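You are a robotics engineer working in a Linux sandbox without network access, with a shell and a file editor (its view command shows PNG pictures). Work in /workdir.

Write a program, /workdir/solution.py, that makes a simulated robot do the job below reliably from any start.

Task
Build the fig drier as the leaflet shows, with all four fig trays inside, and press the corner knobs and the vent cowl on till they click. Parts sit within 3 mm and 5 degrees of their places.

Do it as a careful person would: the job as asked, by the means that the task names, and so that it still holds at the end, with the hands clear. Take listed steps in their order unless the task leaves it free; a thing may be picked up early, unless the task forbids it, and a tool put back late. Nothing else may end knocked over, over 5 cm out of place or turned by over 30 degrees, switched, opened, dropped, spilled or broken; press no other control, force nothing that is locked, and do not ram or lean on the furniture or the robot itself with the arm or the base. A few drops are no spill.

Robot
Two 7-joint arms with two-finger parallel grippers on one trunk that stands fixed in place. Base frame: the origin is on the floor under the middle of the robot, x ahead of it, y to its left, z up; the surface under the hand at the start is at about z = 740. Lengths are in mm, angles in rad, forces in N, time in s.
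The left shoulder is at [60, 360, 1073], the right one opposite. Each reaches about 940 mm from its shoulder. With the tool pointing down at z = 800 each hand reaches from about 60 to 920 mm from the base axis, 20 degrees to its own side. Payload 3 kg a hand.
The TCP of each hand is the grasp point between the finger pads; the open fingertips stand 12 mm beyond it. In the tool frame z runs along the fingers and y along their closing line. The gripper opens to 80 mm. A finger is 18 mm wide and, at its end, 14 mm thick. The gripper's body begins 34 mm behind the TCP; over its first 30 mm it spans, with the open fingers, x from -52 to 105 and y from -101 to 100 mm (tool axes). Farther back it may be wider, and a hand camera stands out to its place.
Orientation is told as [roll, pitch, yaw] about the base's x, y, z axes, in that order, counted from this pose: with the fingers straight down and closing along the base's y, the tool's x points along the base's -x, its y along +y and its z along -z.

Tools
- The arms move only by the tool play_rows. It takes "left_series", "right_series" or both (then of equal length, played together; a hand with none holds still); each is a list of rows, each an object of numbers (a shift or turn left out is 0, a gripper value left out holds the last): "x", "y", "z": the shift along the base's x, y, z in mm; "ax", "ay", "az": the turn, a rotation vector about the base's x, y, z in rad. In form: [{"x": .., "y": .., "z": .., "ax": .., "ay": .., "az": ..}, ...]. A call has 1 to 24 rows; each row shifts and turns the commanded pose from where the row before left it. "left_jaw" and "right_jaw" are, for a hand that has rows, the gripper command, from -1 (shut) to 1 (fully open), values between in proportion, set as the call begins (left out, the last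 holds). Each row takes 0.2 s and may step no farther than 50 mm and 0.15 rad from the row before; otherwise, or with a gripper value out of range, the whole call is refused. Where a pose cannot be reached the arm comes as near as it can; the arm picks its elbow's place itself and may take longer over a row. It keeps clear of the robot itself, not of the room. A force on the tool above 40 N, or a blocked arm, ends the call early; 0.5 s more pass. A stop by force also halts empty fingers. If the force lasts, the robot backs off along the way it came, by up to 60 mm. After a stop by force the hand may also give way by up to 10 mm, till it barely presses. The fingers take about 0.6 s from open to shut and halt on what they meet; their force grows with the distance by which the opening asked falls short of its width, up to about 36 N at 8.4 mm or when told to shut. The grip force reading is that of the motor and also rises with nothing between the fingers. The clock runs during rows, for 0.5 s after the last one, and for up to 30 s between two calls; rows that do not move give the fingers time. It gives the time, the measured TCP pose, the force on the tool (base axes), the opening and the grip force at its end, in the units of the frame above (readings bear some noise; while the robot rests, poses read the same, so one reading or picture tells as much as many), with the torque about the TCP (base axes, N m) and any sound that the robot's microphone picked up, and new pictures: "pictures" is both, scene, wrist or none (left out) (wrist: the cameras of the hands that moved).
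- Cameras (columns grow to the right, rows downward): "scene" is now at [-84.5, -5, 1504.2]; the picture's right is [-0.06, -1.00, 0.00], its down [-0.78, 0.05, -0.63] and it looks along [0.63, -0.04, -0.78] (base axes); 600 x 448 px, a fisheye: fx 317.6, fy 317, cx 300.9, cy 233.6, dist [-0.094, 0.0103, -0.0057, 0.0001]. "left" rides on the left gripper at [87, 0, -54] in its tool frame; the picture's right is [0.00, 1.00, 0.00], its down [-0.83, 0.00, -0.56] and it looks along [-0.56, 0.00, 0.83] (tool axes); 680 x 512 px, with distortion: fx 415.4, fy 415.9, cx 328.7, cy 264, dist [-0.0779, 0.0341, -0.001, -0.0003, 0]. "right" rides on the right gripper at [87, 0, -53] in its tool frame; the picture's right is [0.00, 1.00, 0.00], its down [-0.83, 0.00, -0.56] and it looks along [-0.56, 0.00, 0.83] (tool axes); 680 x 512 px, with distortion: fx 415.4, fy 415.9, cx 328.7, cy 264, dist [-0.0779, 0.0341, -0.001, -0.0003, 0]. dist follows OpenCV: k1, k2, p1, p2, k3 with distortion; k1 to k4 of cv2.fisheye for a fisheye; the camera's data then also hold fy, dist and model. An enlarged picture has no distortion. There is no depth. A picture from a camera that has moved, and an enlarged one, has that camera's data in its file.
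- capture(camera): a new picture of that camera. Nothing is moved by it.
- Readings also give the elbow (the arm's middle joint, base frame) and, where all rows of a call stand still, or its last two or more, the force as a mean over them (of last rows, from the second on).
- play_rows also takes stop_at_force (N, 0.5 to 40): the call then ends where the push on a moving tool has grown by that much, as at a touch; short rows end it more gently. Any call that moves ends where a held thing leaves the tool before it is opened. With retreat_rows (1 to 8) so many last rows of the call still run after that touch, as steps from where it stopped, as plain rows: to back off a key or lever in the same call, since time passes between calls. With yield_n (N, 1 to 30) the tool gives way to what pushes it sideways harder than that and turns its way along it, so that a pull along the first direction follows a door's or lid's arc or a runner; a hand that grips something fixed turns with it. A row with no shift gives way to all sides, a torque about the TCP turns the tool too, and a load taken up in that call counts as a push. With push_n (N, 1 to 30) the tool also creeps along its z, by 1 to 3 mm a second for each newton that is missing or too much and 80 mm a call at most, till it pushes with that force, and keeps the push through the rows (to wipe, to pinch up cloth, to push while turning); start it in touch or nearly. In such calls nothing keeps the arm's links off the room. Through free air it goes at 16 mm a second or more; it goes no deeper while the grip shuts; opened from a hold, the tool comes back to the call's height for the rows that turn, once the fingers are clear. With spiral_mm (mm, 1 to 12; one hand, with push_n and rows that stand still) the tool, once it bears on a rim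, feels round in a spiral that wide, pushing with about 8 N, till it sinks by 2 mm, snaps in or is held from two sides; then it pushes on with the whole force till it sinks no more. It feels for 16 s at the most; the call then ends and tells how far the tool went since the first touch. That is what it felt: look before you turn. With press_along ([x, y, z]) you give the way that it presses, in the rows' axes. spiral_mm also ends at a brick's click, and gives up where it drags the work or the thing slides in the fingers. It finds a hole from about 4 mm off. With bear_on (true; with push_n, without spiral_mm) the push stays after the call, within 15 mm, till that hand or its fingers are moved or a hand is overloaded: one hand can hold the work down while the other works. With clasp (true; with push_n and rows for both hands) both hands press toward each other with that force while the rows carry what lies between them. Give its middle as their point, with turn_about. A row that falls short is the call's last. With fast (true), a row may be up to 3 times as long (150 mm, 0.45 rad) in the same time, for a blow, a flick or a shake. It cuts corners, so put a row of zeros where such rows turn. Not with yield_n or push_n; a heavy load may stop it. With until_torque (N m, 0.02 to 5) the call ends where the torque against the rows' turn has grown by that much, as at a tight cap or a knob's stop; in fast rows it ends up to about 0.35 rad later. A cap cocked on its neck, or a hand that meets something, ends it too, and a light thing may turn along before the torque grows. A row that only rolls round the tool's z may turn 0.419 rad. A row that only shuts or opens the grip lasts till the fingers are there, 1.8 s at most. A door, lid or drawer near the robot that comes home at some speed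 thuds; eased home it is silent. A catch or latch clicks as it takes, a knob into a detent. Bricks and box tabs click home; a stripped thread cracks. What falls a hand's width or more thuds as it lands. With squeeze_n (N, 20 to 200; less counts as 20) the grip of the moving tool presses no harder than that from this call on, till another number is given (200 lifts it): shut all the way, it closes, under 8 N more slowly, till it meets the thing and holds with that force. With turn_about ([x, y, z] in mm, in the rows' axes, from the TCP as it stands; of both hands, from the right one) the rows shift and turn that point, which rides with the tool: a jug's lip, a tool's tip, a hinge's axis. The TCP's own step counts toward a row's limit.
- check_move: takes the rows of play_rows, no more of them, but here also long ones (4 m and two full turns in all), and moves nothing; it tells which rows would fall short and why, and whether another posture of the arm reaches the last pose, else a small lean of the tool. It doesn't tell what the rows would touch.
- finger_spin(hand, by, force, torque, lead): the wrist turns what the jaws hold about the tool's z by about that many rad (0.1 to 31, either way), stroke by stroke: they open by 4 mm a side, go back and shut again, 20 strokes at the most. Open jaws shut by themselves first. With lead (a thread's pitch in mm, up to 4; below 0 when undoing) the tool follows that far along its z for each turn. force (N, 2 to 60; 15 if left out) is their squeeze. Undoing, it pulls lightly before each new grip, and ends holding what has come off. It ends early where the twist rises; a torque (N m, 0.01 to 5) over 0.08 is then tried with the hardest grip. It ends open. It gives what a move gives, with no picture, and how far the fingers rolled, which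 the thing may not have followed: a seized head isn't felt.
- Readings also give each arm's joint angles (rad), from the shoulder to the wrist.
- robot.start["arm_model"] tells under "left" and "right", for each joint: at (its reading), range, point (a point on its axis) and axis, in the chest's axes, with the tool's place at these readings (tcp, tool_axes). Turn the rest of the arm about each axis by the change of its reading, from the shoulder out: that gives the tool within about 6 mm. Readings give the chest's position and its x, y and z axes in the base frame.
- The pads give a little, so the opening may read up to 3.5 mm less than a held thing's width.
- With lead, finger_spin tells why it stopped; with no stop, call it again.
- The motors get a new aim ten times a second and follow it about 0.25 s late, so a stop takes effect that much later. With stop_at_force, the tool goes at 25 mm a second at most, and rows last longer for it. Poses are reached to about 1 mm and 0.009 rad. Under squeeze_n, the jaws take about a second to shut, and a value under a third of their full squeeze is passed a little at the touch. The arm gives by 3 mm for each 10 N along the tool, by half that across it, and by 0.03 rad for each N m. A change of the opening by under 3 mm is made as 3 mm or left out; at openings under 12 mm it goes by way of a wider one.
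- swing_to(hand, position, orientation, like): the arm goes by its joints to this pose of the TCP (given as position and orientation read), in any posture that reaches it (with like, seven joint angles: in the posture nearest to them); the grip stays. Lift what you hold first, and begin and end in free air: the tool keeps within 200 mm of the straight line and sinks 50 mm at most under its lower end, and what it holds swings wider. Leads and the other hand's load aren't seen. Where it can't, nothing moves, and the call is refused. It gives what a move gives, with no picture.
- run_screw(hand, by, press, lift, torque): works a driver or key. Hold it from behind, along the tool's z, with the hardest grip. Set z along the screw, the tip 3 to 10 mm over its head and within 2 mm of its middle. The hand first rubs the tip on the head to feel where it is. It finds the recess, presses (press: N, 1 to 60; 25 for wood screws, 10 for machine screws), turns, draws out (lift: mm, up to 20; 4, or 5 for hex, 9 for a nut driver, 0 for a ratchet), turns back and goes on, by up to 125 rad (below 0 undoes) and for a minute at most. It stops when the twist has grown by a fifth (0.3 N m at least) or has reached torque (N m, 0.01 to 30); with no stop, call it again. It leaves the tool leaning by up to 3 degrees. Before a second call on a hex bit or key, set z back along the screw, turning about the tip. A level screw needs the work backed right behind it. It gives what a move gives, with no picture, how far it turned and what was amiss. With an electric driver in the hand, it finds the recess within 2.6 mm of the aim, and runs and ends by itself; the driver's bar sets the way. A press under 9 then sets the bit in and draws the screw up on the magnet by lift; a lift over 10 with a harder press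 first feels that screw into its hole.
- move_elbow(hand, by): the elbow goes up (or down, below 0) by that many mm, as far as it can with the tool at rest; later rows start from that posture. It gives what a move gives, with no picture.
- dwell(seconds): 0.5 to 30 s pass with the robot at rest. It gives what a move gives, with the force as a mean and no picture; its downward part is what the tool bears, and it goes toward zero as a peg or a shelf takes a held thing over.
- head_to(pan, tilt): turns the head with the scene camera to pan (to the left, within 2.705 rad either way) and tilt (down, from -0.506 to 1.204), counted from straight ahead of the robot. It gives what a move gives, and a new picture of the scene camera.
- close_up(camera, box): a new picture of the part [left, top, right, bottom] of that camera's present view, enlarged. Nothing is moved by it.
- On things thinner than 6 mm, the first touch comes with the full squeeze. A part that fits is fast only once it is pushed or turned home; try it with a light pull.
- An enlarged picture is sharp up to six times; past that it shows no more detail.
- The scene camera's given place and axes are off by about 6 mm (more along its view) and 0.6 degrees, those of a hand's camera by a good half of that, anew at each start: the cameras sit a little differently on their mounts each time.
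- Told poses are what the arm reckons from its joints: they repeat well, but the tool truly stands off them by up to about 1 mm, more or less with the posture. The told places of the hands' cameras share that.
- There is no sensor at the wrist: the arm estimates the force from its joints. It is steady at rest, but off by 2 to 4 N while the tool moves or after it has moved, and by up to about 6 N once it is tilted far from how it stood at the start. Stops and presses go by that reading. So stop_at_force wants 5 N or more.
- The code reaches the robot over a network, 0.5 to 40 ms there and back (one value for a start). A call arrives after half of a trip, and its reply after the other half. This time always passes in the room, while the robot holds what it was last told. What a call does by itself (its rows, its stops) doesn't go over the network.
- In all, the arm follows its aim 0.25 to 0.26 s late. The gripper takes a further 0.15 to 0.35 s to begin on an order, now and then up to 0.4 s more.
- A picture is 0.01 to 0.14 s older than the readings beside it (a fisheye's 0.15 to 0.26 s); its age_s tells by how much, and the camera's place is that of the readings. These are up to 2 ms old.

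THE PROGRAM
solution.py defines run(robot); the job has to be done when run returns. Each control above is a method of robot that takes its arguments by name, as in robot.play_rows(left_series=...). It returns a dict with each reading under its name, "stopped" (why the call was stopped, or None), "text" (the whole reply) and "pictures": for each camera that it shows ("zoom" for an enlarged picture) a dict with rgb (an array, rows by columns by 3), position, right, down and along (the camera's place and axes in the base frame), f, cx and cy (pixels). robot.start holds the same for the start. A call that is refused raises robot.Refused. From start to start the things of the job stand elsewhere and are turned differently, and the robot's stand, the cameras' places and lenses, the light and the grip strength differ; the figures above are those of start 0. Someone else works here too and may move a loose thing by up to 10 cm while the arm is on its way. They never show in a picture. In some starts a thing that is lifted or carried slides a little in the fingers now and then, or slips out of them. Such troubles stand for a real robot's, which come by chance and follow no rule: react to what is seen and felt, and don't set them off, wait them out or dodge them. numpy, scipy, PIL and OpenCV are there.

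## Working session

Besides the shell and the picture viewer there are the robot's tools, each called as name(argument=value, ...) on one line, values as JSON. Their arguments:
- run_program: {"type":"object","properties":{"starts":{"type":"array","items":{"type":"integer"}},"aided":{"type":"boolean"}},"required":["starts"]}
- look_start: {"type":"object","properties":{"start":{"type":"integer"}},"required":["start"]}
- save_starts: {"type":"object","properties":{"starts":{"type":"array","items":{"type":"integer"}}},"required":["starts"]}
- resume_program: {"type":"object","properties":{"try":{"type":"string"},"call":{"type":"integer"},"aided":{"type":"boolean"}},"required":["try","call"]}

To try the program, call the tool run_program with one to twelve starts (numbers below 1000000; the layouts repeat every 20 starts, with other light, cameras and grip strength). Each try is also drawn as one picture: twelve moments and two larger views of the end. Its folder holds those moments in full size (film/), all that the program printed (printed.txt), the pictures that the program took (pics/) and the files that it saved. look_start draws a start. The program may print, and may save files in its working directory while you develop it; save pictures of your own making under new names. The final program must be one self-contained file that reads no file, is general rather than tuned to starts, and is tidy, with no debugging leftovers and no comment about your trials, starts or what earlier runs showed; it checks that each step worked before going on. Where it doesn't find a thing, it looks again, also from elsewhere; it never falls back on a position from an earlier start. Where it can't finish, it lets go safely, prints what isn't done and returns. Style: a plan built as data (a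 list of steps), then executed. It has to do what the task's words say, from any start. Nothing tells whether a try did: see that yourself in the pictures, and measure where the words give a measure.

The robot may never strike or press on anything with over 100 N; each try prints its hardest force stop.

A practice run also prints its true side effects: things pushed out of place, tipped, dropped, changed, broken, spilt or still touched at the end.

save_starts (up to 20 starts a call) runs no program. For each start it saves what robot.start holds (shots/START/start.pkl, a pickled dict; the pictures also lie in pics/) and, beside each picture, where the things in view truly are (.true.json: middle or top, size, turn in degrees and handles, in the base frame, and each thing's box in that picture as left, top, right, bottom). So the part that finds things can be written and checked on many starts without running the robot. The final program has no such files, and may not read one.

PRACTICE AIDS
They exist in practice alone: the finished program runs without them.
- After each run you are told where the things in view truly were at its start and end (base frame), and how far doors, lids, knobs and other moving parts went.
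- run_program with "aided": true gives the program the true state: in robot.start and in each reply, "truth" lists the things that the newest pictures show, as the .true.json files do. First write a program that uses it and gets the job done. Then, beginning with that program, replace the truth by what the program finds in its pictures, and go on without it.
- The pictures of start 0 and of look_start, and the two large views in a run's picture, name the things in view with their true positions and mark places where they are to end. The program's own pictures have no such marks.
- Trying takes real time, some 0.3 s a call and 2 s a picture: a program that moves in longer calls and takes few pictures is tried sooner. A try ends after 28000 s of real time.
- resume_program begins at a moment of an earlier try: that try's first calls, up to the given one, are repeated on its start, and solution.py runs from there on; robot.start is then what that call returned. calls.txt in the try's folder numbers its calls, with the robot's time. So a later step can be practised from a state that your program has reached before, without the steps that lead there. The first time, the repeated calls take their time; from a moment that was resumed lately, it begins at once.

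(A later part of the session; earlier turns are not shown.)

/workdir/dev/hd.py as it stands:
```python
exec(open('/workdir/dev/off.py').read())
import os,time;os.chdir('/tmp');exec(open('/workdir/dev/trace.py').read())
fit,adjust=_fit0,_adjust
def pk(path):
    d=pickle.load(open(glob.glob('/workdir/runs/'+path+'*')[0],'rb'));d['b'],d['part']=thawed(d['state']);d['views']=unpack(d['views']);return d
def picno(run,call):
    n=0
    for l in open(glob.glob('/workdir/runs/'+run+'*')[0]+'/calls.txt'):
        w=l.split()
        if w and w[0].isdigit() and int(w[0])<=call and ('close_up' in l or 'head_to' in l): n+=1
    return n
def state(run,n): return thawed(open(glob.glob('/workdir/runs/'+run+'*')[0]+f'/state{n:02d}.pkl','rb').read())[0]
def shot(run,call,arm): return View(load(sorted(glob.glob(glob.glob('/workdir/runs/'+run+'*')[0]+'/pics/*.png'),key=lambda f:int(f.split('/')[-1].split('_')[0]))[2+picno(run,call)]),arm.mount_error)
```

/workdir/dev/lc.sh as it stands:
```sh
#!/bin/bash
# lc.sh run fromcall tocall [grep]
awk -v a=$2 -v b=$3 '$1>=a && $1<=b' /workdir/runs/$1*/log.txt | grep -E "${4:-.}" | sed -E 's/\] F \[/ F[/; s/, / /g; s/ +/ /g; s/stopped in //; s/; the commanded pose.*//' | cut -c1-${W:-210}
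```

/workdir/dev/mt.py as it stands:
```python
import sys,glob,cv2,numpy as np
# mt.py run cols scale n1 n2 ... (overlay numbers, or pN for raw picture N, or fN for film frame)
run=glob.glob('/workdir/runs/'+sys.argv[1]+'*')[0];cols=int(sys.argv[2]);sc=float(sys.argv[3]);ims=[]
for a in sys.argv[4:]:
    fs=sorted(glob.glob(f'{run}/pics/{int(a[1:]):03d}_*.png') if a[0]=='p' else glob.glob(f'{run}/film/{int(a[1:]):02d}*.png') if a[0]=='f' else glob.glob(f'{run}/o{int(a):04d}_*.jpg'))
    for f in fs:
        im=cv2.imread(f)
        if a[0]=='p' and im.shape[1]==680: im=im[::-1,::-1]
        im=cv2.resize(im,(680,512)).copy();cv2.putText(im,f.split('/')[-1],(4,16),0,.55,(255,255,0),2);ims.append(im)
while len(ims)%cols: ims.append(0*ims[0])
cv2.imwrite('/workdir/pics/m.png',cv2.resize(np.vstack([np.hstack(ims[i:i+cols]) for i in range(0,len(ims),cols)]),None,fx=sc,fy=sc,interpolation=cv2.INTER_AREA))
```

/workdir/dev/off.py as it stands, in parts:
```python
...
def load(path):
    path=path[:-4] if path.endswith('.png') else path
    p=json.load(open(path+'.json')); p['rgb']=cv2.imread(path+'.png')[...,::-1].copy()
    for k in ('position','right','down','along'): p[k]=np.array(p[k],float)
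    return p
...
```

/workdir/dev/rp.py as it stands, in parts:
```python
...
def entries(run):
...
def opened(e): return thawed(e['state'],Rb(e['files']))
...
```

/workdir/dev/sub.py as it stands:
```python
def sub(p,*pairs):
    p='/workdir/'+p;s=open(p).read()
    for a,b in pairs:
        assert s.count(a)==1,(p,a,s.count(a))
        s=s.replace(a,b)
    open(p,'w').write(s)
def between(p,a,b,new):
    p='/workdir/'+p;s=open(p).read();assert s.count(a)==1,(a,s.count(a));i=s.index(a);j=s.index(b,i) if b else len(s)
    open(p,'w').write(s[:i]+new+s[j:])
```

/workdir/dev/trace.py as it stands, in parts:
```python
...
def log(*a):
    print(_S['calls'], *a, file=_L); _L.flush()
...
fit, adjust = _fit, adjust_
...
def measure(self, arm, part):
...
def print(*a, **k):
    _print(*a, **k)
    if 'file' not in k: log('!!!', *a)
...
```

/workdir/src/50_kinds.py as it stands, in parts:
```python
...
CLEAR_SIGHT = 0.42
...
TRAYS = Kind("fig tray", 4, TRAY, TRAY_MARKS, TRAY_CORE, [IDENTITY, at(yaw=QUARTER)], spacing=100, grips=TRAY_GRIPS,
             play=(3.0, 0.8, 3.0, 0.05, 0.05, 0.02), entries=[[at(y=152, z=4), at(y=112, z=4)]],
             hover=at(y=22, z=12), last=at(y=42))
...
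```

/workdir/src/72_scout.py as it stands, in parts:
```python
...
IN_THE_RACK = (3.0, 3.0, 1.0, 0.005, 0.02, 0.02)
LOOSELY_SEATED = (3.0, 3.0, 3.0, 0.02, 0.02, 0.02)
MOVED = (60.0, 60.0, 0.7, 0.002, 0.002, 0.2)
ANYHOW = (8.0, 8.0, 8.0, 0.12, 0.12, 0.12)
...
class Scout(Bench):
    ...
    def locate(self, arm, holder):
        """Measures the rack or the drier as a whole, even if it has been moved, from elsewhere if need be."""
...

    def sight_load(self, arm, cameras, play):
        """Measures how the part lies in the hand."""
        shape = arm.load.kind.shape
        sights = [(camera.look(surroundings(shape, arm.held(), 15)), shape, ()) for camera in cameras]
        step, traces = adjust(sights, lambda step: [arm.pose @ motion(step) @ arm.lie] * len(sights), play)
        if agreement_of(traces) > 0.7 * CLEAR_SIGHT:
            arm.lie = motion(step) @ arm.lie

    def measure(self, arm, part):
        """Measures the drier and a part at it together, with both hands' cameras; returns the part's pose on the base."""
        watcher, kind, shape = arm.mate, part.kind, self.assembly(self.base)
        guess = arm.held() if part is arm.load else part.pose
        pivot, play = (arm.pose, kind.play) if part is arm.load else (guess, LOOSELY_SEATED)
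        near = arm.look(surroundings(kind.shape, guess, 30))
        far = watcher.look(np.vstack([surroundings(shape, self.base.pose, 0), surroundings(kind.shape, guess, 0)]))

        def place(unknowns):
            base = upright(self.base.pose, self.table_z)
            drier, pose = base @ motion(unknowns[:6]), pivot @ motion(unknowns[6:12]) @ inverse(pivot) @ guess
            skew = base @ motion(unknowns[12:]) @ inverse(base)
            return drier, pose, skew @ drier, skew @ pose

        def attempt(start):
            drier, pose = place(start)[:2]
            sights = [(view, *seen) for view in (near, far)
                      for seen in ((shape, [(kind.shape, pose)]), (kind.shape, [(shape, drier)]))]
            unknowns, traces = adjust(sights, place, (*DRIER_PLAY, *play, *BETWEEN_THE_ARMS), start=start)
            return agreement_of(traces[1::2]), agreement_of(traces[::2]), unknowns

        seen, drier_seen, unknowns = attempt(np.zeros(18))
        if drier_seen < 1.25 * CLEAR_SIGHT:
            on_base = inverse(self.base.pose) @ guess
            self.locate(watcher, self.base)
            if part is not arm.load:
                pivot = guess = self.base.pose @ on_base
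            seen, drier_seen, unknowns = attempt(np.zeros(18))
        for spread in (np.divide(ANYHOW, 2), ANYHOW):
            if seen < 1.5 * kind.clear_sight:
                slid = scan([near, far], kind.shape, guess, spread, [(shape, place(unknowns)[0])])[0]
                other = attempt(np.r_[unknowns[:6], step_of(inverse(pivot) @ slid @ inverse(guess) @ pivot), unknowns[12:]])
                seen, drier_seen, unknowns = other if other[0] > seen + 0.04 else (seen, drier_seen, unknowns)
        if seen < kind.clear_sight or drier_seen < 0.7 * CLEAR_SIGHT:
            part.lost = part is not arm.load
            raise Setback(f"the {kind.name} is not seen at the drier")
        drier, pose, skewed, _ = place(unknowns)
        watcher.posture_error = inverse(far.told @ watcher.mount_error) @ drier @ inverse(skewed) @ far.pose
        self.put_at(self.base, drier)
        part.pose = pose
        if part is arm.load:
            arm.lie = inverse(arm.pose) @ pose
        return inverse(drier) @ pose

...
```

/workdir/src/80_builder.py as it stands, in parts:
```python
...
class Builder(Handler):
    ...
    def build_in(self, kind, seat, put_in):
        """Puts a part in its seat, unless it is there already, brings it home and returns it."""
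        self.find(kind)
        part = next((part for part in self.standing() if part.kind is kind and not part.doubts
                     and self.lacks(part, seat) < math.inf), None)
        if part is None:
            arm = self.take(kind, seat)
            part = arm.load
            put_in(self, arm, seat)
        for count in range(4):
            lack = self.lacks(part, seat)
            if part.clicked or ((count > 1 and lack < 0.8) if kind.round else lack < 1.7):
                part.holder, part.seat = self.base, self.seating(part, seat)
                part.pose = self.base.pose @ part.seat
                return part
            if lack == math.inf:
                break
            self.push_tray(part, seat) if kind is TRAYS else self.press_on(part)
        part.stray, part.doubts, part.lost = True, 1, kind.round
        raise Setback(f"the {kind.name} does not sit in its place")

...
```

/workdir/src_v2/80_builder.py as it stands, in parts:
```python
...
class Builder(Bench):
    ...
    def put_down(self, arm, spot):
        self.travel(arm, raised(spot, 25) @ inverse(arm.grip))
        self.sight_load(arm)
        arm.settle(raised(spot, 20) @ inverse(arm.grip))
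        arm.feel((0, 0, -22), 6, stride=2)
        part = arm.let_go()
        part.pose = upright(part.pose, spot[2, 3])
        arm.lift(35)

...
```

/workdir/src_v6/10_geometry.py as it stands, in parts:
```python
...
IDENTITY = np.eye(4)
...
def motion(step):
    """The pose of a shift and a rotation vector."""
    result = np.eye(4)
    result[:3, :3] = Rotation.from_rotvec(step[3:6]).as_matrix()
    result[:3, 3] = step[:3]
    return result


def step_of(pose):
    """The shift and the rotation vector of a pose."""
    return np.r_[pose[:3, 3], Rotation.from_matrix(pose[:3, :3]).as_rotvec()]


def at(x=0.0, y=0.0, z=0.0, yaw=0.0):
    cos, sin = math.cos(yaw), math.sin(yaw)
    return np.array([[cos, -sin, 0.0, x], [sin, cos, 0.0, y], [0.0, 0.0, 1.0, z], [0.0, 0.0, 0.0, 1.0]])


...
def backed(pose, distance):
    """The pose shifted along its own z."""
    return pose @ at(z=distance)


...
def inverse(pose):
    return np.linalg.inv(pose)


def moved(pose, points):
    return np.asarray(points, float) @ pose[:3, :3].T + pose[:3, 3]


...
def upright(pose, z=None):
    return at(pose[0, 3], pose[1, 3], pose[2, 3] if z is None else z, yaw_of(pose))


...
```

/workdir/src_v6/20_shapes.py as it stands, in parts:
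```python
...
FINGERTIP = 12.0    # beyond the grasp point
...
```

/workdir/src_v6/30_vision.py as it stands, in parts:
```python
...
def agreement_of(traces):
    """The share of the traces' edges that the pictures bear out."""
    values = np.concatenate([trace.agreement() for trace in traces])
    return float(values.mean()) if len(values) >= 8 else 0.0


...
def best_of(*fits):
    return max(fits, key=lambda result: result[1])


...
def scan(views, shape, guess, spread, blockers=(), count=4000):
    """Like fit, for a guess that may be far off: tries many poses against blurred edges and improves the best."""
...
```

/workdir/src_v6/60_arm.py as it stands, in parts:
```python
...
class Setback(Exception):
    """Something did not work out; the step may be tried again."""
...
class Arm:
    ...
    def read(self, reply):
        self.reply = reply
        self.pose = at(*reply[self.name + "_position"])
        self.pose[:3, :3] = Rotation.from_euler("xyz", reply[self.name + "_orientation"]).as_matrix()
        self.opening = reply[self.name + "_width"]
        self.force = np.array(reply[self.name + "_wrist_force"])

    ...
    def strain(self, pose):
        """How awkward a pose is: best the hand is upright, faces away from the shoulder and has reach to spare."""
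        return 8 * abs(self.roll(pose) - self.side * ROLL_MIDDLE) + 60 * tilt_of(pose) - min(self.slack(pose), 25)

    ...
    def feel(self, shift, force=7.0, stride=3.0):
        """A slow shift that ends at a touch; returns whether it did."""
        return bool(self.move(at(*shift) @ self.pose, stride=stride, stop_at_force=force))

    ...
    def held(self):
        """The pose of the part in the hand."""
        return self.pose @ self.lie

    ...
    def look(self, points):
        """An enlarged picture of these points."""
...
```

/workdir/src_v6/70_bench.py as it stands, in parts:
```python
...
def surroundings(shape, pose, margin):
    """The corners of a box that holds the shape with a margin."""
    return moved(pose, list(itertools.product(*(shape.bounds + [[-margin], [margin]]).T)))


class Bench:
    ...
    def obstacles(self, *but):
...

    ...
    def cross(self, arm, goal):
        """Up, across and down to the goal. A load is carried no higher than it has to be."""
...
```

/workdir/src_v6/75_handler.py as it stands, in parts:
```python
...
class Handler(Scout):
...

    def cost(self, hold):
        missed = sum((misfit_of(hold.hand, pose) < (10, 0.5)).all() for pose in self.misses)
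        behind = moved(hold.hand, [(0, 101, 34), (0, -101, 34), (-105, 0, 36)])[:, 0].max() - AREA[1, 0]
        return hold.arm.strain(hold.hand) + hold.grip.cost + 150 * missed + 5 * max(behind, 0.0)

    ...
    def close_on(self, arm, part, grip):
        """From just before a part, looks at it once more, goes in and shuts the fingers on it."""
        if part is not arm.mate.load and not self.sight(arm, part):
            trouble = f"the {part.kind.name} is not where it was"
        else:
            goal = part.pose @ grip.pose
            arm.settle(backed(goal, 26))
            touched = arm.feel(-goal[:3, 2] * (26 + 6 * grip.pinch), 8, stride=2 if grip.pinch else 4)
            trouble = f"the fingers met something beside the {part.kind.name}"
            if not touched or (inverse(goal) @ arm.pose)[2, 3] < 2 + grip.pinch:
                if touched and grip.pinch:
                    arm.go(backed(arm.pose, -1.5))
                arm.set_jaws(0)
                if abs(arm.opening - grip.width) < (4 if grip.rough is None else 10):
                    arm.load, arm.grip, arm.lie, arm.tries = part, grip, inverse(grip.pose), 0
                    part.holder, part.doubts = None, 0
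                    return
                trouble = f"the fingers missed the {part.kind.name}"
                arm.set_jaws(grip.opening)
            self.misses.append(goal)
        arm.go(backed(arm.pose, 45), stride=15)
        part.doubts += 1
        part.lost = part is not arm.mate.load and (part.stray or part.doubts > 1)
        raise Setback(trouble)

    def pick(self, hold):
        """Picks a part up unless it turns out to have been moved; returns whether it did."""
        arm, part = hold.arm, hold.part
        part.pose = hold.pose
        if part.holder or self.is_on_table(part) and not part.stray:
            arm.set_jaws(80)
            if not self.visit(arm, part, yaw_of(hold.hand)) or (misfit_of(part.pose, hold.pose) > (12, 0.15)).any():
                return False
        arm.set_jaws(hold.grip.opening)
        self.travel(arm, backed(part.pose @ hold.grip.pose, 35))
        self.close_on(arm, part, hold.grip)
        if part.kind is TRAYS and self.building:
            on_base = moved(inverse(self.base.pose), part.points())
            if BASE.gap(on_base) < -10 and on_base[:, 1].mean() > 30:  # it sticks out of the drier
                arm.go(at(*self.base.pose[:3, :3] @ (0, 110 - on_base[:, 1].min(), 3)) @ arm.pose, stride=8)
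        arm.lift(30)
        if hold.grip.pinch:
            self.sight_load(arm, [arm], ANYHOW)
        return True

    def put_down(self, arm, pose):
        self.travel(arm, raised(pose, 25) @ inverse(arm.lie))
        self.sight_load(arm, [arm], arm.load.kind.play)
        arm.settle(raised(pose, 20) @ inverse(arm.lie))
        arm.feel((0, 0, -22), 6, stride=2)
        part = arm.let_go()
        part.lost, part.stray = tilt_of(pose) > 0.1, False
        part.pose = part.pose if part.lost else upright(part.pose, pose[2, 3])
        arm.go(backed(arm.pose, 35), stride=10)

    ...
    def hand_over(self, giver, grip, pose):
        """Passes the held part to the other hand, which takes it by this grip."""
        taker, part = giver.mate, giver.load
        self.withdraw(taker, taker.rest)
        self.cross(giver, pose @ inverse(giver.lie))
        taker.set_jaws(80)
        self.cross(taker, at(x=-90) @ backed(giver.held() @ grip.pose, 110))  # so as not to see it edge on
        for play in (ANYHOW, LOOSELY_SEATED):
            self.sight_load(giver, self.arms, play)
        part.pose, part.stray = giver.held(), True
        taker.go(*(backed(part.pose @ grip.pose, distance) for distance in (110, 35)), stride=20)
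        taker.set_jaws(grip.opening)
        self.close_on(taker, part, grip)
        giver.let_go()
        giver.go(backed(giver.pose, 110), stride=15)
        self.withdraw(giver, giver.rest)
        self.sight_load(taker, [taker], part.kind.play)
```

```bash
cd /workdir && cat dev/rp.py && cat > /tmp/e.py <<'E'
exec(open('/workdir/dev/sub.py').read())
sub('src/72_scout.py',
('''LOOSELY_SEATED = ''','''ON_RUNNERS = (1.0, 3.0, 0.3, 0.003, 0.003, 0.01)
LOOSELY_SEATED = '''))
between('src/72_scout.py','''        guess = arm.held() if part is arm.load else part.pose
''','''        def attempt(start):''','''        held, on_base = part is arm.load, inverse(self.base.pose) @ part.pose
        play = kind.play if held else ON_RUNNERS if kind is TRAYS else LOOSELY_SEATED
        guess, lie = (arm.held(), arm.lie) if held else (part.pose, IDENTITY)
        near = arm.look(surroundings(kind.shape, guess, 30))
        far = watcher.look(np.vstack([surroundings(shape, self.base.pose, 0), surroundings(kind.shape, guess, 0)]))

        def bearer(drier):
            return arm.pose if held else drier @ on_base

        def place(unknowns):
            base = upright(self.base.pose, self.table_z)
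            drier, skew = base @ motion(unknowns[:6]), base @ motion(unknowns[12:]) @ inverse(base)
            pose = bearer(drier) @ motion(unknowns[6:12]) @ lie
            return drier, pose, skew @ drier, skew @ pose

''')
sub('src/72_scout.py',
('''            on_base = inverse(self.base.pose) @ guess
            self.locate(watcher, self.base)
            if part is not arm.load:
                pivot = guess = self.base.pose @ on_base
''','''            self.locate(watcher, self.base)
'''),
('''                slid = scan([near, far], kind.shape, guess, spread, [(shape, place(unknowns)[0])])[0]
                other = attempt(np.r_[unknowns[:6], step_of(inverse(pivot) @ slid @ inverse(guess) @ pivot), unknowns[12:]])
''','''                drier = place(unknowns)[0]
                slid = scan([near, far], kind.shape, bearer(drier) @ lie, spread, [(shape, drier)])[0]
                other = attempt(np.r_[unknowns[:6], step_of(inverse(bearer(drier)) @ slid @ inverse(lie)), unknowns[12:]])
'''),
('''            part.lost = part is not arm.load
            raise Setback(f"the {kind.name} is not seen''','''            part.lost = not held
            raise Setback(f"the {kind.name} is not seen'''),
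('''        if part is arm.load:
            arm.lie = inverse(arm.pose) @ pose''','''        if held:
            arm.lie = inverse(arm.pose) @ pose'''))
sub('src/80_builder.py',('True, 1, kind.round','True, 1, bool(kind.marks)'))
E
python3 /tmp/e.py; sed -n '/def measure/,/return inverse(drier)/p' src/72_scout.py | sed -n 14,26p
```

```text
# replay of saved measurements: entries(run) -> list of dicts; replay(e) runs Scout.measure on the saved pictures
exec(open('/workdir/dev/hd.py').read())
import re
def entries(run):
    d=glob.glob('/workdir/runs/'+run+'*')[0]; f=open(d+'/measures.pkl','rb'); out=[]
    files=sorted(glob.glob(d+'/pics/*.png'),key=lambda f:int(f.split('/')[-1].split('_')[0])); num={}; n=0
    for l in open(d+'/calls.txt'):
        w=l.split()
        if w and w[0].isdigit() and ('close_up' in l or 'head_to' in l): n+=1; num[int(w[0])]=files[2+n] if 2+n<len(files) else None
    tags={int(l.split()[0]):l.split()[2:4] for l in open(d+'/log.txt') if ' adj ' in l}
    while True:
        try: e=pickle.load(f)
        except EOFError: return out
        e['files']=[num.get(e['calls']+1+i) for i in range(len(e['shots']))]; e['tag']=tags.get(e['calls']+len(e['shots']),['','']); e['run']=run; out.append(e)
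class Rb:
    def __init__(s,files): s.f=list(files)
    def close_up(s,**k): return {'pictures':{'zoom':load(s.f.pop(0))}}
def opened(e): return thawed(e['state'],Rb(e['files']))
Scout.measure=_measure
            base = upright(self.base.pose, self.table_z)
            drier, skew = base @ motion(unknowns[:6]), base @ motion(unknowns[12:]) @ inverse(base)
            pose = bearer(drier) @ motion(unknowns[6:12]) @ lie
            return drier, pose, skew @ drier, skew @ pose

        def attempt(start):
            drier, pose = place(start)[:2]
            sights = [(view, *seen) for view in (near, far)
                      for seen in ((shape, [(kind.shape, pose)]), (kind.shape, [(shape, drier)]))]
            unknowns, traces = adjust(sights, place, (*DRIER_PLAY, *play, *BETWEEN_THE_ARMS), start=start)
            return agreement_of(traces[1::2]), agreement_of(traces[::2]), unknowns

        seen, drier_seen, unknowns = attempt(np.zeros(18))
```

```bash
cd /workdir && export OMP_NUM_THREADS=1; cat > /tmp/a.py <<'E'
exec(open('/workdir/dev/rp.py').read())
for run in sys.argv[1:]:
    old={int(l.split()[0]):l.split('rel [')[1].split(']')[0].split()[:3] for l in open(glob.glob('/workdir/runs/'+run+'*')[0]+'/log.txt') if ' adj ' in l and 'rel [' in l}
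    for e in entries(run):
        b,arm,part=opened(e)
        if part is arm.load or len(e['files'])!=2: continue
        try: r=b.measure(arm,part)
        except Exception as x: print(run,e['calls'],'EXC',x); continue
        T=[t for t in e['truth'] if t['name']==part.kind.name];B=[t for t in e['truth'] if t['name']=='drier base']
        if not T or not B: continue
        t=min(T,key=lambda t:np.linalg.norm(np.r_[t['centre'][:2],t['foot_top_z'][0]]-part.pose[:3,3]))
        d=b.base.pose[:2,:2].T@(np.array(t['centre'][:2])-B[0]['centre'][:2])
        print(part.kind.name.split()[1],*r[:3,3],*old[e['calls']+2],*d,t['foot_top_z'][0]-740,flush=True)
E
(python3 /tmp/a.py 038_start112 038_start32 038_start34 > /tmp/o1 2>&1 & python3 /tmp/a.py 038_start117 038_start105 038_start109 >/tmp/o2 2>&1; wait); grep -h "EXC\|Error" /tmp/o1 /tmp/o2; python3 - <<'E'
import numpy as np
np.set_printoptions(precision=2,suppress=True)
L=[l.split() for f in ('/tmp/o1','/tmp/o2') for l in open(f) if 'EXC' not in l]
for k in sorted({l[0] for l in L}):
    A=np.array([l[1:] for l in L if l[0]==k],float)
    if k=='frame': A[:,8]+=14; A[:,6]+=6.5*np.sign(A[:,6])
    for n,E in (('new',A[:,:3]-A[:,6:]),('old',A[:,3:6]-A[:,6:])): print(k,len(A),n,'mean',E.mean(0),'sd',E.std(0),'max',np.abs(E).max(0))
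E
```

```text
frame 19 new mean [-0.04  0.11  0.22] sd [0.54 0.45 0.16] max [1.   0.77 0.6 ]
frame 19 old mean [-0.05  0.11  0.22] sd [0.54 0.46 0.17] max [0.96 0.78 0.6 ]
roof 5 new mean [-0.3   0.17 -0.39] sd [0.56 0.12 0.34] max [0.93 0.36 1.  ]
roof 5 old mean [-0.3   0.14 -0.4 ] sd [0.59 0.15 0.33] max [0.94 0.4  1.  ]
screen 11 new mean [-0.34 -1.04 -0.4 ] sd [0.9  0.34 0.26] max [2.13 1.42 0.86]
screen 11 old mean [-0.35 -1.06 -0.43] sd [0.91 0.36 0.26] max [2.17 1.43 0.9 ]
tray 52 new mean [-0.14 -0.03 -0.05] sd [0.61 0.49 0.19] max [1.65 1.15 0.51]
tray 52 old mean [-0.07 -0.32 -0.33] sd [1.1  0.94 1.09] max [3.4 3.7 4.7]
```

```bash
cd /workdir && cat > /tmp/e.py <<'E'
exec(open('/workdir/dev/sub.py').read())
sub('src/75_handler.py',
('''    def cost(self, hold):
''','''    def drop_under(self, part, hand):
        """How far the fingertips are from the nearest thing that could bear a part when they press on it."""
        tip = moved(hand, (0, 0, -FINGERTIP))
        return np.linalg.norm(self.obstacles(part) - tip, axis=1).min(initial=tip[2] - self.table_z)

    def cost(self, hold):
'''),
('''        return hold.arm.strain(hold.hand) + hold.grip.cost + 150 * missed + 5 * max(behind, 0.0)''',
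 '''        unsteady = self.drop_under(hold.part, hold.hand) if hold.grip.pinch else 0.0
        return hold.arm.strain(hold.hand) + hold.grip.cost + 150 * missed + 5 * (max(behind, 0.0) + unsteady)'''),
('''            touched = arm.feel(-goal[:3, 2] * (26 + 6 * grip.pinch), 8, stride=2 if grip.pinch else 4)
''','''            beyond = grip.pinch and (6 if self.drop_under(part, goal) < 12 else 2)
            touched = arm.feel(-goal[:3, 2] * (26 + beyond), 8, stride=2 if grip.pinch else 4)
'''))
E
python3 /tmp/e.py; ls runs/038_start112/found0*.pkl | head -4; dev/mk.sh 15 runs/038_start112/found0597.pkl
```

```text
runs/038_start112/found0178.pkl
runs/038_start112/found0442.pkl
runs/038_start112/found0597.pkl
```

resume_program(try="038_start112", call=597, aided=true)

```text
start 112: the program ran to its end; ended at 1164 s after 165 calls; force stops 0; side effects: drier back is still touched; picture: runs/039_start112/film.png
truly, at the start (base frame, mm): drier base middle [792.0, -1.0, 749.0], turned -91.0 degrees; side frame middle [835.0, -186.0, 835.0], turned 90.0 degrees; side frame middle [835.0, -334.0, 835.0], turned -90.0 degrees; fly screen middle [835.0, -230.0, 815.0], turned 0.0 degrees; fly screen middle [835.0, -280.0, 815.0], turned 0.0 degrees; fig tray middle [671.0, 240.0, 749.0], turned -93.0 degrees; fig tray middle [646.0, 429.0, 749.0], turned 153.0 degrees; fig tray middle [594.0, -31.0, 749.0], turned -84.0 degrees; fig tray middle [825.0, 415.0, 749.0], turned 99.0 degrees; drier roof middle [625.0, -243.0, 752.0], turned -94.0 degrees; corner knob middle [855.0, -142.0, 750.0], turned -80.0 degrees; corner knob middle [601.0, -389.0, 750.0], turned 172.0 degrees; corner knob middle [764.0, -563.0, 750.0], turned 121.0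 degrees; corner knob middle [742.0, -394.0, 750.0], turned 171.0 degrees; vent cowl middle [772.0, -484.0, 758.0], turned 130.0 degrees
truly, at the end (base frame, mm): drier base middle [692.0, 15.0, 749.0], turned -94.0 degrees; side frame middle [698.0, 92.0, 831.0], turned 87.0 degrees; side frame middle [688.0, -62.0, 831.0], turned -94.0 degrees; fly screen middle [623.0, -243.0, 888.0], turned 87.0 degrees; fly screen middle [760.0, 10.0, 828.0], turned 86.0 degrees; fig tray middle [696.0, 15.0, 783.0], turned -94.0 degrees; fig tray middle [693.0, 13.0, 847.0], turned 86.0 degrees; fig tray middle [693.0, 14.0, 879.0], turned -94.0 degrees; fig tray middle [693.0, 15.0, 815.0], turned 86.0 degrees; drier roof middle [625.0, -243.0, 752.0], turned -94.0 degrees; corner knob middle [855.0, -142.0, 750.0], turned -80.0 degrees; corner knob middle [601.0, -389.0, 750.0], turned 172.0 degrees; corner knob middle [742.0, -394.0, 750.0], turned 171.0 degrees; vent cowl middle [772.0, -484.0, 758.0], turned 130.0 degrees
slide the front screen down: the fingers missed the fly screen
slide the front screen down: the fingers met something beside the fly screen
slide the front screen down: the fingers met something beside the fly screen
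slide the front screen down: the fingers met something beside the fly screen
slide the front screen down: the fingers met something beside the fly screen
slide the front screen down: the fingers met something beside the fly screen
slide the front screen down: the fingers met something beside the fly screen
slide the front screen down: the fingers met something beside the fly screen
slide the front screen down: the fingers missed the fly screen
slide the front screen down: the fingers missed the fly screen
FAILED at 14 slide the front screen down
```

```bash
cd /workdir && W=200 dev/lc.sh 039_start112 597 690 | grep -v "views_around\|cross<" | head -60
```

```text
597 ===== 14 slide the front screen down 0s
598 set_jaws<pick r t915.1 2 [0. 0. 0.] -> [329.6 -621.7 1050.1] [0.002 -0.002 0.0 F[1.0 0.1 1.6] w 26.6 
601 grip right fly screen 92 pinch tilt 0.13
602 fit sight<close_on SCREEN q=0.51 [666.6 -53.2 921.0 -46.5 -89.3 -40.5] d [-1.1 0.9 0.3 0.0 -0.1 -0.2] true [627.0 4.0] z900.0 yaw35.0 tilt98
603 settle<close_on r t924.0 1 [ 0.9 0.1 -10.9] -> [626.0 -66.8 958.9] [-0.138 0.003 0.615 F[0.7 -1.5 2.5] w 26.6 
604 settle<close_on r t924.7 1 [1. 0. 0.] -> [627.7 -66.6 959.2] [-0.138 0.001 0.615 F[1.5 0.0 1.7] w 26.6 
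605 feel<close_on r t928.4 16 [ 2.4 -3.5 -31.7] -> [630.7 -68.6 935.0] [-0.136 0.002 0.614 F[3.0 -1.8 2.3] w 26.6 STOP touch row 16 
606 close_on<close_on r t929.1 1 [ 0.1 -0.2 -1.5] -> [630.7 -69.0 934.9] [-0.136 0.0 0.614 F[1.6 -0.5 5.1] w 26.7 
607 set_jaws<close_on r t930.4 2 [0. 0. 0.] -> [630.7 -68.6 934.9] [-0.135 0.0 0.614 F[0.2 -1.1 5.5] w 12.7 
608 pick<bring_nearer r t931.5 3 [ 0. 0. 30.] -> [629.8 -69.1 963.4] [-0.136 0.002 0.614 F[0.3 0.4 -1.2] w 12.7 
609 adj sight_load SCREEN n1 q 0.75 [-10.8 0.4 12.3 1.6 -10.1 1.2] at [657.6 -54.5 969.9 -37.2 -93.0 -47.1] true [627.0 3.0] z928.0 yaw35.0 tilt98
613 move_elbow r t940.2 [685.0 -278.3 875.6] [292.1 -437.9 1289.0] [-0.496 0.62 0.534 1.89 0.559 0.815 -1.998] 
616 adj sight_load SCREEN n1 q 0.63 0.32 [3.0 0.2 -2.9 0.1 -1.6 -0.4] at [690.8 -254.9 900.2 40.1 -81.6 -40.1] rel [0.0 0.0 0.0 -0.0 0.0 0.0] true [623.0 -239.0] z837.0 yaw88.0 tilt89
618 adj sight_load SCREEN n1 q 0.67 0.45 [-2.1 0.0 2.4 -1.1 0.0 -0.6] at [691.0 -258.1 900.7 39.5 -82.6 -40.9] rel [0.0 0.0 0.0 0.0 -0.0 -0.0] true [623.0 -239.0] z837.0 yaw88.0 tilt89
619 hand_over<pass_on l t947.6 9 [ 91.4 -48.7 -54.3] -> [654.6 -187.7 989.1] [-0.671 0.014 -0.007 F[3.2 0.1 2.7] w 79.7 
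620 set_jaws<hand_over l t949.1 2 [0. 0. 0.] -> [654.5 -188.0 988.7] [-0.671 0.014 -0.007 F[3.5 0.7 2.4] w 34.3 
620 grip left fly screen 64 tilt 0.67
621 settle<close_on l t949.8 1 [-1.4 -5.8 -6.6] -> [652.3 -193.9 982.5] [-0.67 0.023 -0.007 F[2.4 0.5 2.8] w 34.3 
622 settle<close_on l t950.6 1 [1. 0. 0.] -> [653.6 -193.9 982.5] [-0.67 0.023 -0.007 F[1.8 0.0 2.6] w 34.3 
623 feel<close_on l t952.6 7 [ -0.5 -16.2 -20.4] -> [653.4 -210.4 962.3] [-0.67 0.023 -0.007 F[1.5 -0.2 4.7] w 34.2 
624 set_jaws<close_on l t953.9 2 [0. 0. 0.] -> [653.4 -210.3 962.1] [-0.67 0.023 -0.007 F[1.4 0.1 3.4] w 0.0 
625 set_jaws<close_on l t955.3 2 [0. 0. 0.] -> [653.4 -210.5 962.3] [-0.67 0.023 -0.007 F[1.5 -0.5 3.8] w 33.9 
626 close_on<close_on l t956.6 4 [ 1. 27.9 35.3] -> [654.7 -182.0 997.5] [-0.67 0.021 -0.007 F[2.3 -0.8 0.9] w 34.0 
626 !!! slide the front screen down: the fingers missed the fly screen
630 set_jaws<hand_over l t966.8 2 [0. 0. 0.] -> [330.0 620.9 1050.1] [-0.003 -0.005 -0.003 F[3.2 0.8 -0.4] w 79.7 
634 adj sight_load SCREEN n1 q 0.62 0.19 [0.6 -1.5 0.2 -0.5 1.9 -0.2] at [637.9 -306.7 864.5 -24.1 -42.9 -75.3] rel [-0.0 0.0 0.0 -0.0 -0.0 0.0] true [622.0 -243.0] z843.0 yaw21.0 tilt46
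636 adj sight_load SCREEN n1 q 0.69 0.10 [0.0 -0.3 -1.0 -0.3 2.2 -0.2] at [637.7 -305.4 862.7 -25.1 -42.4 -73.3] rel [-0.0 -0.0 0.0 -0.0 -0.0 0.0] true [622.0 -243.0] z843.0 yaw21.0 tilt46
637 hand_over<pass_on l t976.2 9 [110.2 -47.2 -57.4] -> [594.1 -188.4 984.1] [0.792 0.105 -2.882 F[0.5 0.3 2.1] w 79.7 
638 set_jaws<hand_over l t977.7 2 [0. 0. 0.] -> [594.2 -188.2 984.1] [0.792 0.105 -2.882 F[0.5 0.4 2.1] w 29.7 
638 grip left fly screen 0 tilt 0.80
639 settle<close_on l t978.4 1 [ 1.9 -5.9 -5.5] -> [595.6 -194.6 979.6] [0.792 0.105 -2.882 F[1.5 0.7 2.6] w 29.7 
640 settle<close_on l t979.1 1 [ 0. 0. -1.] -> [595.9 -194.1 978.1] [0.792 0.105 -2.882 F[1.7 0.6 3.1] w 29.7 
641 feel<close_on l t981.2 7 [ 6.5 -17.4 -18.2] -> [601.0 -206.6 966.3] [0.792 0.105 -2.882 F[1.2 0.5 1.1] w 29.7 STOP touch row 7 
642 close_on<close_on l t982.5 4 [-11.4 30.1 31.4] -> [588.4 -175.6 996.2] [0.792 0.099 -2.881 F[2.5 -1.0 1.2] w 29.7 
642 !!! slide the front screen down: the fingers met something beside the fly screen
647 set_jaws<hand_over l t993.9 2 [0. 0. 0.] -> [329.4 620.5 1050.8] [0.0 0.0 -0.005 F[3.0 0.7 1.5] w 79.7 
650 adj sight_load SCREEN n1 q 0.73 0.14 [2.6 2.1 -3.3 2.3 0.5 2.5] at [687.4 -257.2 902.9 38.9 -82.6 -36.3] rel [0.0 -0.0 0.0 0.0 0.0 -0.0] true [621.0 -243.0] z843.0 yaw89.0 tilt90
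652 adj sight_load SCREEN n1 q 0.75 0.26 [0.3 -0.2 -0.8 0.4 -0.1 -0.1] at [687.6 -256.5 902.5 39.0 -82.1 -36.3] rel [0.0 0.0 -0.0 0.0 0.0 0.0] true [621.0 -243.0] z843.0 yaw89.0 tilt90
653 hand_over<pass_on l t1002.2 9 [ 81.1 -46.7 -57.9] -> [646.1 -183.4 987.0] [-0.724 0.021 0.042 F[2.4 1.1 2.4] w 79.7 
654 set_jaws<hand_over l t1004.5 2 [0. 0. 0.] -> [646.1 -183.9 987.0] [-0.724 0.021 0.044 F[2.5 1.4 2.1] w 33.7 
654 grip left fly screen 64 tilt 0.73
655 settle<close_on l t1005.2 1 [ 0.2 -6. -6.7] -> [645.9 -190.7 980.3] [-0.725 0.021 0.035 F[3.4 1.9 2.3] w 33.7 
656 settle<close_on l t1006.0 1 [0. 1. 0.] -> [645.7 -189.8 980.0] [-0.724 0.021 0.044 F[3.5 1.3 1.8] w 33.7 
657 settle<close_on l t1006.7 1 [1. 0. 0.] -> [646.9 -189.8 980.4] [-0.724 0.021 0.044 F[2.8 1.2 1.6] w 33.7 
658 feel<close_on l t1008.5 7 [ 0.3 -17.2 -19.5] -> [647.3 -199.9 969.1] [-0.724 0.021 0.042 F[1.7 0.1 0.9] w 33.6 STOP touch row 7 
659 close_on<close_on l t1009.9 4 [-0.5 29.8 33.7] -> [646.2 -169.5 1002.0] [-0.724 0.021 0.044 F[2.0 -1.4 2.1] w 33.7 
659 !!! slide the front screen down: the fingers met something beside the fly screen
663 set_jaws<hand_over l t1018.0 2 [0. 0. 0.] -> [331.5 619.3 1050.9] [-0.004 -0.002 0.002 F[2.7 -0.6 0.7] w 79.8 
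666 adj sight_load SCREEN n1 q 0.66 0.23 [2.1 -0.1 -2.8 1.0 -0.2 0.8] at [689.9 -257.1 902.9 39.7 -81.3 -36.0] rel [0.0 0.0 0.0 -0.0 -0.0 -0.0] true [624.0 -246.0] z844.0 yaw88.0 tilt90
668 adj sight_load SCREEN n1 q 0.69 0.28 [0.4 -0.3 -0.7 -0.2 -0.7 0.1] at [690.1 -256.6 903.0 40.3 -81.3 -36.5] rel [0.0 -0.0 -0.0 0.0 -0.0 -0.0] true [624.0 -247.0] z843.0 yaw88.0 tilt90
669 hand_over<pass_on l t1025.4 9 [ 90.1 -48.2 -56. ] -> [648.4 -186.4 988.9] [-0.71 0.023 0.057 F[2.0 0.4 1.6] w 79.8 
670 set_jaws<hand_over l t1027.0 2 [0. 0. 0.] -> [648.4 -186.5 988.7] [-0.71 0.023 0.057 F[2.2 0.3 1.3] w 34.0 
670 grip left fly screen 64 tilt 0.71
671 settle<close_on l t1027.7 1 [-0.2 -5.5 -6.5] -> [648.0 -192.3 982.2] [-0.71 0.023 0.057 F[1.5 0.1 0.8] w 34.0 
672 feel<close_on l t1029.6 7 [ 0.5 -16.9 -19.8] -> [648.2 -203.1 969.7] [-0.707 0.023 0.056 F[2.2 -1.1 2.2] w 34.0 STOP touch row 7 
673 close_on<close_on l t1030.7 3 [-0.9 29.2 34.2] -> [647.3 -173.3 1002.9] [-0.707 0.023 0.058 F[2.5 -1.0 2.4] w 34.0 
673 !!! slide the front screen down: the fingers met something beside the fly screen
677 set_jaws<hand_over l t1038.7 2 [0. 0. 0.] -> [329.8 620.0 1049.8] [0.002 0.0 -0.002 F[1.7 -1.1 1.7] w 79.9 
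680 adj sight_load SCREEN n1 q 0.72 0.31 [1.0 -0.8 -1.4 0.9 -0.0 0.6] at [690.5 -258.3 902.0 39.6 -80.3 -35.8] rel [0.0 0.0 0.0 -0.0 0.0 -0.0] true [624.0 -249.0] z843.0 yaw87.0 tilt89
682 adj sight_load SCREEN n1 q 0.63 0.32 [0.1 0.7 -0.3 -0.4 -0.5 -0.2] at [690.0 -258.2 902.1 39.7 -80.5 -36.4] rel [0.0 -0.0 0.0 0.0 0.0 0.0] true [624.0 -249.0] z843.0 yaw87.0 tilt89
```

```bash
cd /workdir && python3 dev/mt.py 039_start112 3 0.66 609 618 636 652
```

```text
(no output)
```

View /workdir/pics/m.png

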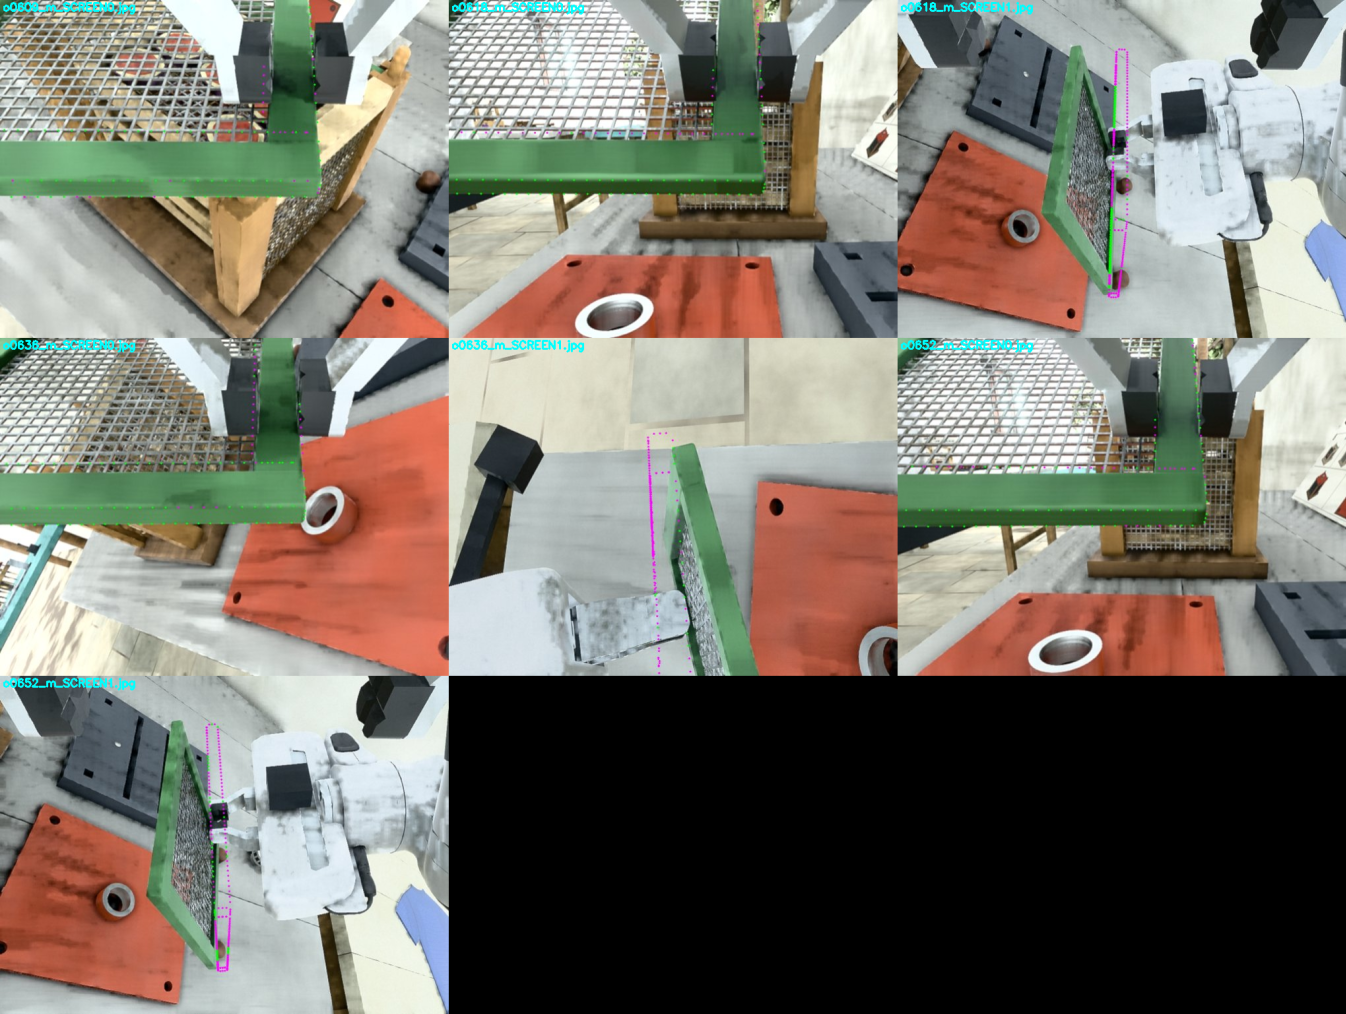

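```bash
cd /workdir && cat > /tmp/e.py <<'E'
exec(open('/workdir/dev/sub.py').read())
between('src/72_scout.py','    def sight_load(','    def measure(','''    def sight_load(self, arm, *watchers):
        """Measures how the part lies in the hand; with a watcher's help, even if it has swung."""
        shape, guess = arm.load.kind.shape, arm.held()
        views = [camera.look(surroundings(shape, guess, 25)) for camera in (arm, *watchers)]
        step, traces = adjust([(view, shape, ()) for view in views],
                              lambda step: [arm.pose @ motion(step) @ arm.lie] * len(views), arm.load.kind.play)
        pose, agreement = best_of((arm.pose @ motion(step) @ arm.lie, agreement_of(traces)),
                                  *(scan(views, shape, guess, ANYHOW, count=20000) for _ in watchers))
        if agreement > 0.7 * CLEAR_SIGHT:
            arm.lie = inverse(arm.pose) @ pose

''')
sub('src/75_handler.py',
('''        if hold.grip.pinch:
            self.sight_load(arm, [arm], ANYHOW)
''',''),
('self.sight_load(arm, [arm], arm.load.kind.play)','self.sight_load(arm)'),
('self.sight_load(taker, [taker], part.kind.play)','self.sight_load(taker)'),
('''        self.cross(taker, at(x=-90) @ backed(giver.held() @ grip.pose, 110))  # so as not to see it edge on
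        for play in (ANYHOW, LOOSELY_SEATED):
            self.sight_load(giver, self.arms, play)
''','''        beside = [giver.held() @ grip.pose @ at(0, y, 110) for y in (90, -90)]  # so as not to see it edge on
        self.cross(taker, min(beside, key=lambda pose: pose[:3, 3] @ (giver.pose[:3, 2] + (1, 0, 0))))
        self.sight_load(giver, taker)
'''))
E
python3 /tmp/e.py; dev/mk.sh 15 runs/038_start112/found0597.pkl
```

```text
(no output)
```

resume_program(try="038_start112", call=597, aided=true)

```text
start 112: the program ran to its end; ended at 1641 s after 396 calls; force stops 0; side effects: none; picture: runs/040_start112/film.png
truly, at the start (base frame, mm): drier base middle [792.0, -1.0, 749.0], turned -91.0 degrees; side frame middle [835.0, -186.0, 835.0], turned 90.0 degrees; side frame middle [835.0, -334.0, 835.0], turned -90.0 degrees; fly screen middle [835.0, -230.0, 815.0], turned 0.0 degrees; fly screen middle [835.0, -280.0, 815.0], turned 0.0 degrees; fig tray middle [671.0, 240.0, 749.0], turned -93.0 degrees; fig tray middle [646.0, 429.0, 749.0], turned 153.0 degrees; fig tray middle [594.0, -31.0, 749.0], turned -84.0 degrees; fig tray middle [825.0, 415.0, 749.0], turned 99.0 degrees; drier roof middle [625.0, -243.0, 752.0], turned -94.0 degrees; corner knob middle [855.0, -142.0, 750.0], turned -80.0 degrees; corner knob middle [601.0, -389.0, 750.0], turned 172.0 degrees; corner knob middle [764.0, -563.0, 750.0], turned 121.0 degrees; corner knob middle [742.0, -394.0, 750.0], turned 171.0 degrees; vent cowl middle [772.0, -484.0, 758.0], turned 130.0 degrees
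truly, at the end (base frame, mm): drier base middle [691.0, 15.0, 749.0], turned -94.0 degrees; side frame middle [695.0, 92.0, 831.0], turned 87.0 degrees; side frame middle [685.0, -62.0, 831.0], turned -94.0 degrees; fly screen middle [623.0, 19.0, 828.0], turned 86.0 degrees; fly screen middle [758.0, 10.0, 828.0], turned 86.0 degrees; fig tray middle [693.0, 16.0, 783.0], turned -93.0 degrees; fig tray middle [691.0, 14.0, 847.0], turned 86.0 degrees; fig tray middle [688.0, 14.0, 879.0], turned -94.0 degrees; fig tray middle [691.0, 15.0, 815.0], turned 86.0 degrees; drier roof middle [625.0, -243.0, 752.0], turned -94.0 degrees; corner knob middle [855.0, -142.0, 750.0], turned -80.0 degrees; corner knob middle [601.0, -389.0, 750.0], turned 172.0 degrees; corner knob middle [764.0, -563.0, 750.0], turned 121.0 degrees; vent cowl middle [772.0, -484.0, 758.0], turned 130.0 degrees
slide the front screen down: the fly screen does not sit in its place
slide the front screen down: the fingers missed the fly screen
slide the front screen down: no fly screen can be reached
slide the front screen down: no fly screen can be reached
slide the front screen down: no fly screen can be reached
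slide the front screen down: no fly screen can be reached
slide the front screen down: no fly screen can be reached
slide the front screen down: no fly screen can be reached
slide the front screen down: no fly screen can be reached
slide the front screen down: no fly screen can be reached
FAILED at 14 slide the front screen down
```

```bash
cd /workdir && W=215 dev/lc.sh 040_start112 606 760 'adj|STOP|!!!|grip|feel|locate|fit' | head -40
```

```text
606 feel<close_on r t929.1 16 [ 2.4 -3.5 -31.7] -> [629.6 -68.9 935.0] [-0.136 0.002 0.614 F[0.4 -0.9 2.6] w 26.6 STOP touch row 16 
618 adj sight_load SCREEN n1 q 0.63 0.64 [-1.6 -1.1 0.9 -0.1 -0.1 -0.3] at [636.7 -308.9 866.8 -27.9 -39.3 -66.5] rel [0.0 -0.0 0.0 0.0 0.0 -0.0] true [621.0 -260.0] z863.0 yaw20.0 tilt45
620 grip left fly screen 0 tilt 0.79
623 feel<close_on l t956.0 7 [ 6.2 -17.4 -18.3] -> [604.6 -215.3 964.8] [0.794 -0.002 -2.799 F[1.4 1.4 2.5] w 30.2 
628 adj sight_load SCREEN n1 q 0.91 [0.8 0.5 -1.2 -0.4 0.2 0.0] at [637.7 -309.4 864.4 -27.1 -38.9 -66.6] true [622.0 -261.0] z863.0 yaw20.0 tilt45
632 adj line_up SCREEN n1 q 0.71 0.66 0.66 0.74 [0.4 -0.9 1.3 -0.0 -0.0 -0.1] [0.0 -1.1 2.2 0.6 0.2 -0.0] at [627.8 15.7 943.5 0.2 -0.7 -3.8] rel [-1.8 64.0 202.9 -0.3 -0.6 -90.0] true [627.0 16.0] z944.0 yaw86.0 ti
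639 adj engage SCREEN n1 q 0.74 0.86 0.68 0.62 [-0.1 0.8 1.3 0.1 -0.0 -0.0] [0.2 -0.6 0.1 -0.3 -0.5 -0.1] at [623.9 17.0 893.6 -0.7 0.3 -4.0] rel [-0.8 67.4 152.9 -0.4 0.7 -90.2] true [626.0 19.0] z893.0 yaw86.0 til
641 feel<stand_in l t987.8 24 [ 0. 0. -93.7] -> [625.5 18.6 938.7] [0.003 0.002 -1.632 F[2.6 0.2 2.0] w 6.9 
642 feel<stand_in l t990.1 9 [ 0. 0. -35.2] -> [625.5 18.8 903.4] [0.003 0.002 -1.632 F[1.1 0.7 2.6] w 6.9 
646 adj stand_in SCREEN n3 q 0.71 0.92 0.70 0.52 [-0.0 -0.0 1.4 0.1 0.0 -0.0] [-5.8 9.3 -1.9 -1.0 2.6 0.0] at [619.0 27.5 757.0 -0.9 2.7 -3.8] rel [9.3 72.9 16.1 1.2 2.8 -89.9] true [626.0 19.0] z758.0 yaw86.0 tilt0
646 !!! slide the front screen down: the fly screen does not sit in its place
650 grip right fly screen 0 tilt 0.05
651 fit sight<close_on SCREEN q=0.72 [618.6 30.5 758.0 5.0 -2.1 176.3] d [0.7 -2.9 1.1 -2.2 -0.6 0.2] true [626.0 19.0] z758.0 yaw86.0 tilt0
653 feel<close_on r t1005.5 7 [ -1.5 0.7 -26. ] -> [626.3 26.3 897.6] [0.056 -0.022 1.506 F[2.2 -0.4 2.1] w 29.7 
656 !!! slide the front screen down: the fingers missed the fly screen
688 !!! inspect fly screen False q [38.5 38.3 36.4 34.6] mid [606.6 13.6 821.5] tilt 90 true [623.0 19.0] z758.0 yaw86.0 tilt0 20s
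696 !!! inspect fly screen False q [19.3 17.6 14.5 13.8] mid [794.0 -157.4 785.2] tilt 77 true [758.0 10.0] z758.0 yaw86.0 tilt0 12s
725 !!! inspect fly screen False q [21.5 21.2 21.0 19.9] mid [578.0 8.4 831.7] tilt 90 true [623.0 19.0] z758.0 yaw86.0 tilt0 21s
740 !!! inspect fly screen True q [50.1 46.7 46.4 38.7] mid [621.5 20.0 820.4] tilt 91 true [623.0 19.0] z758.0 yaw86.0 tilt0 20s
742 !!! slide the front screen down: no fly screen can be reached
```

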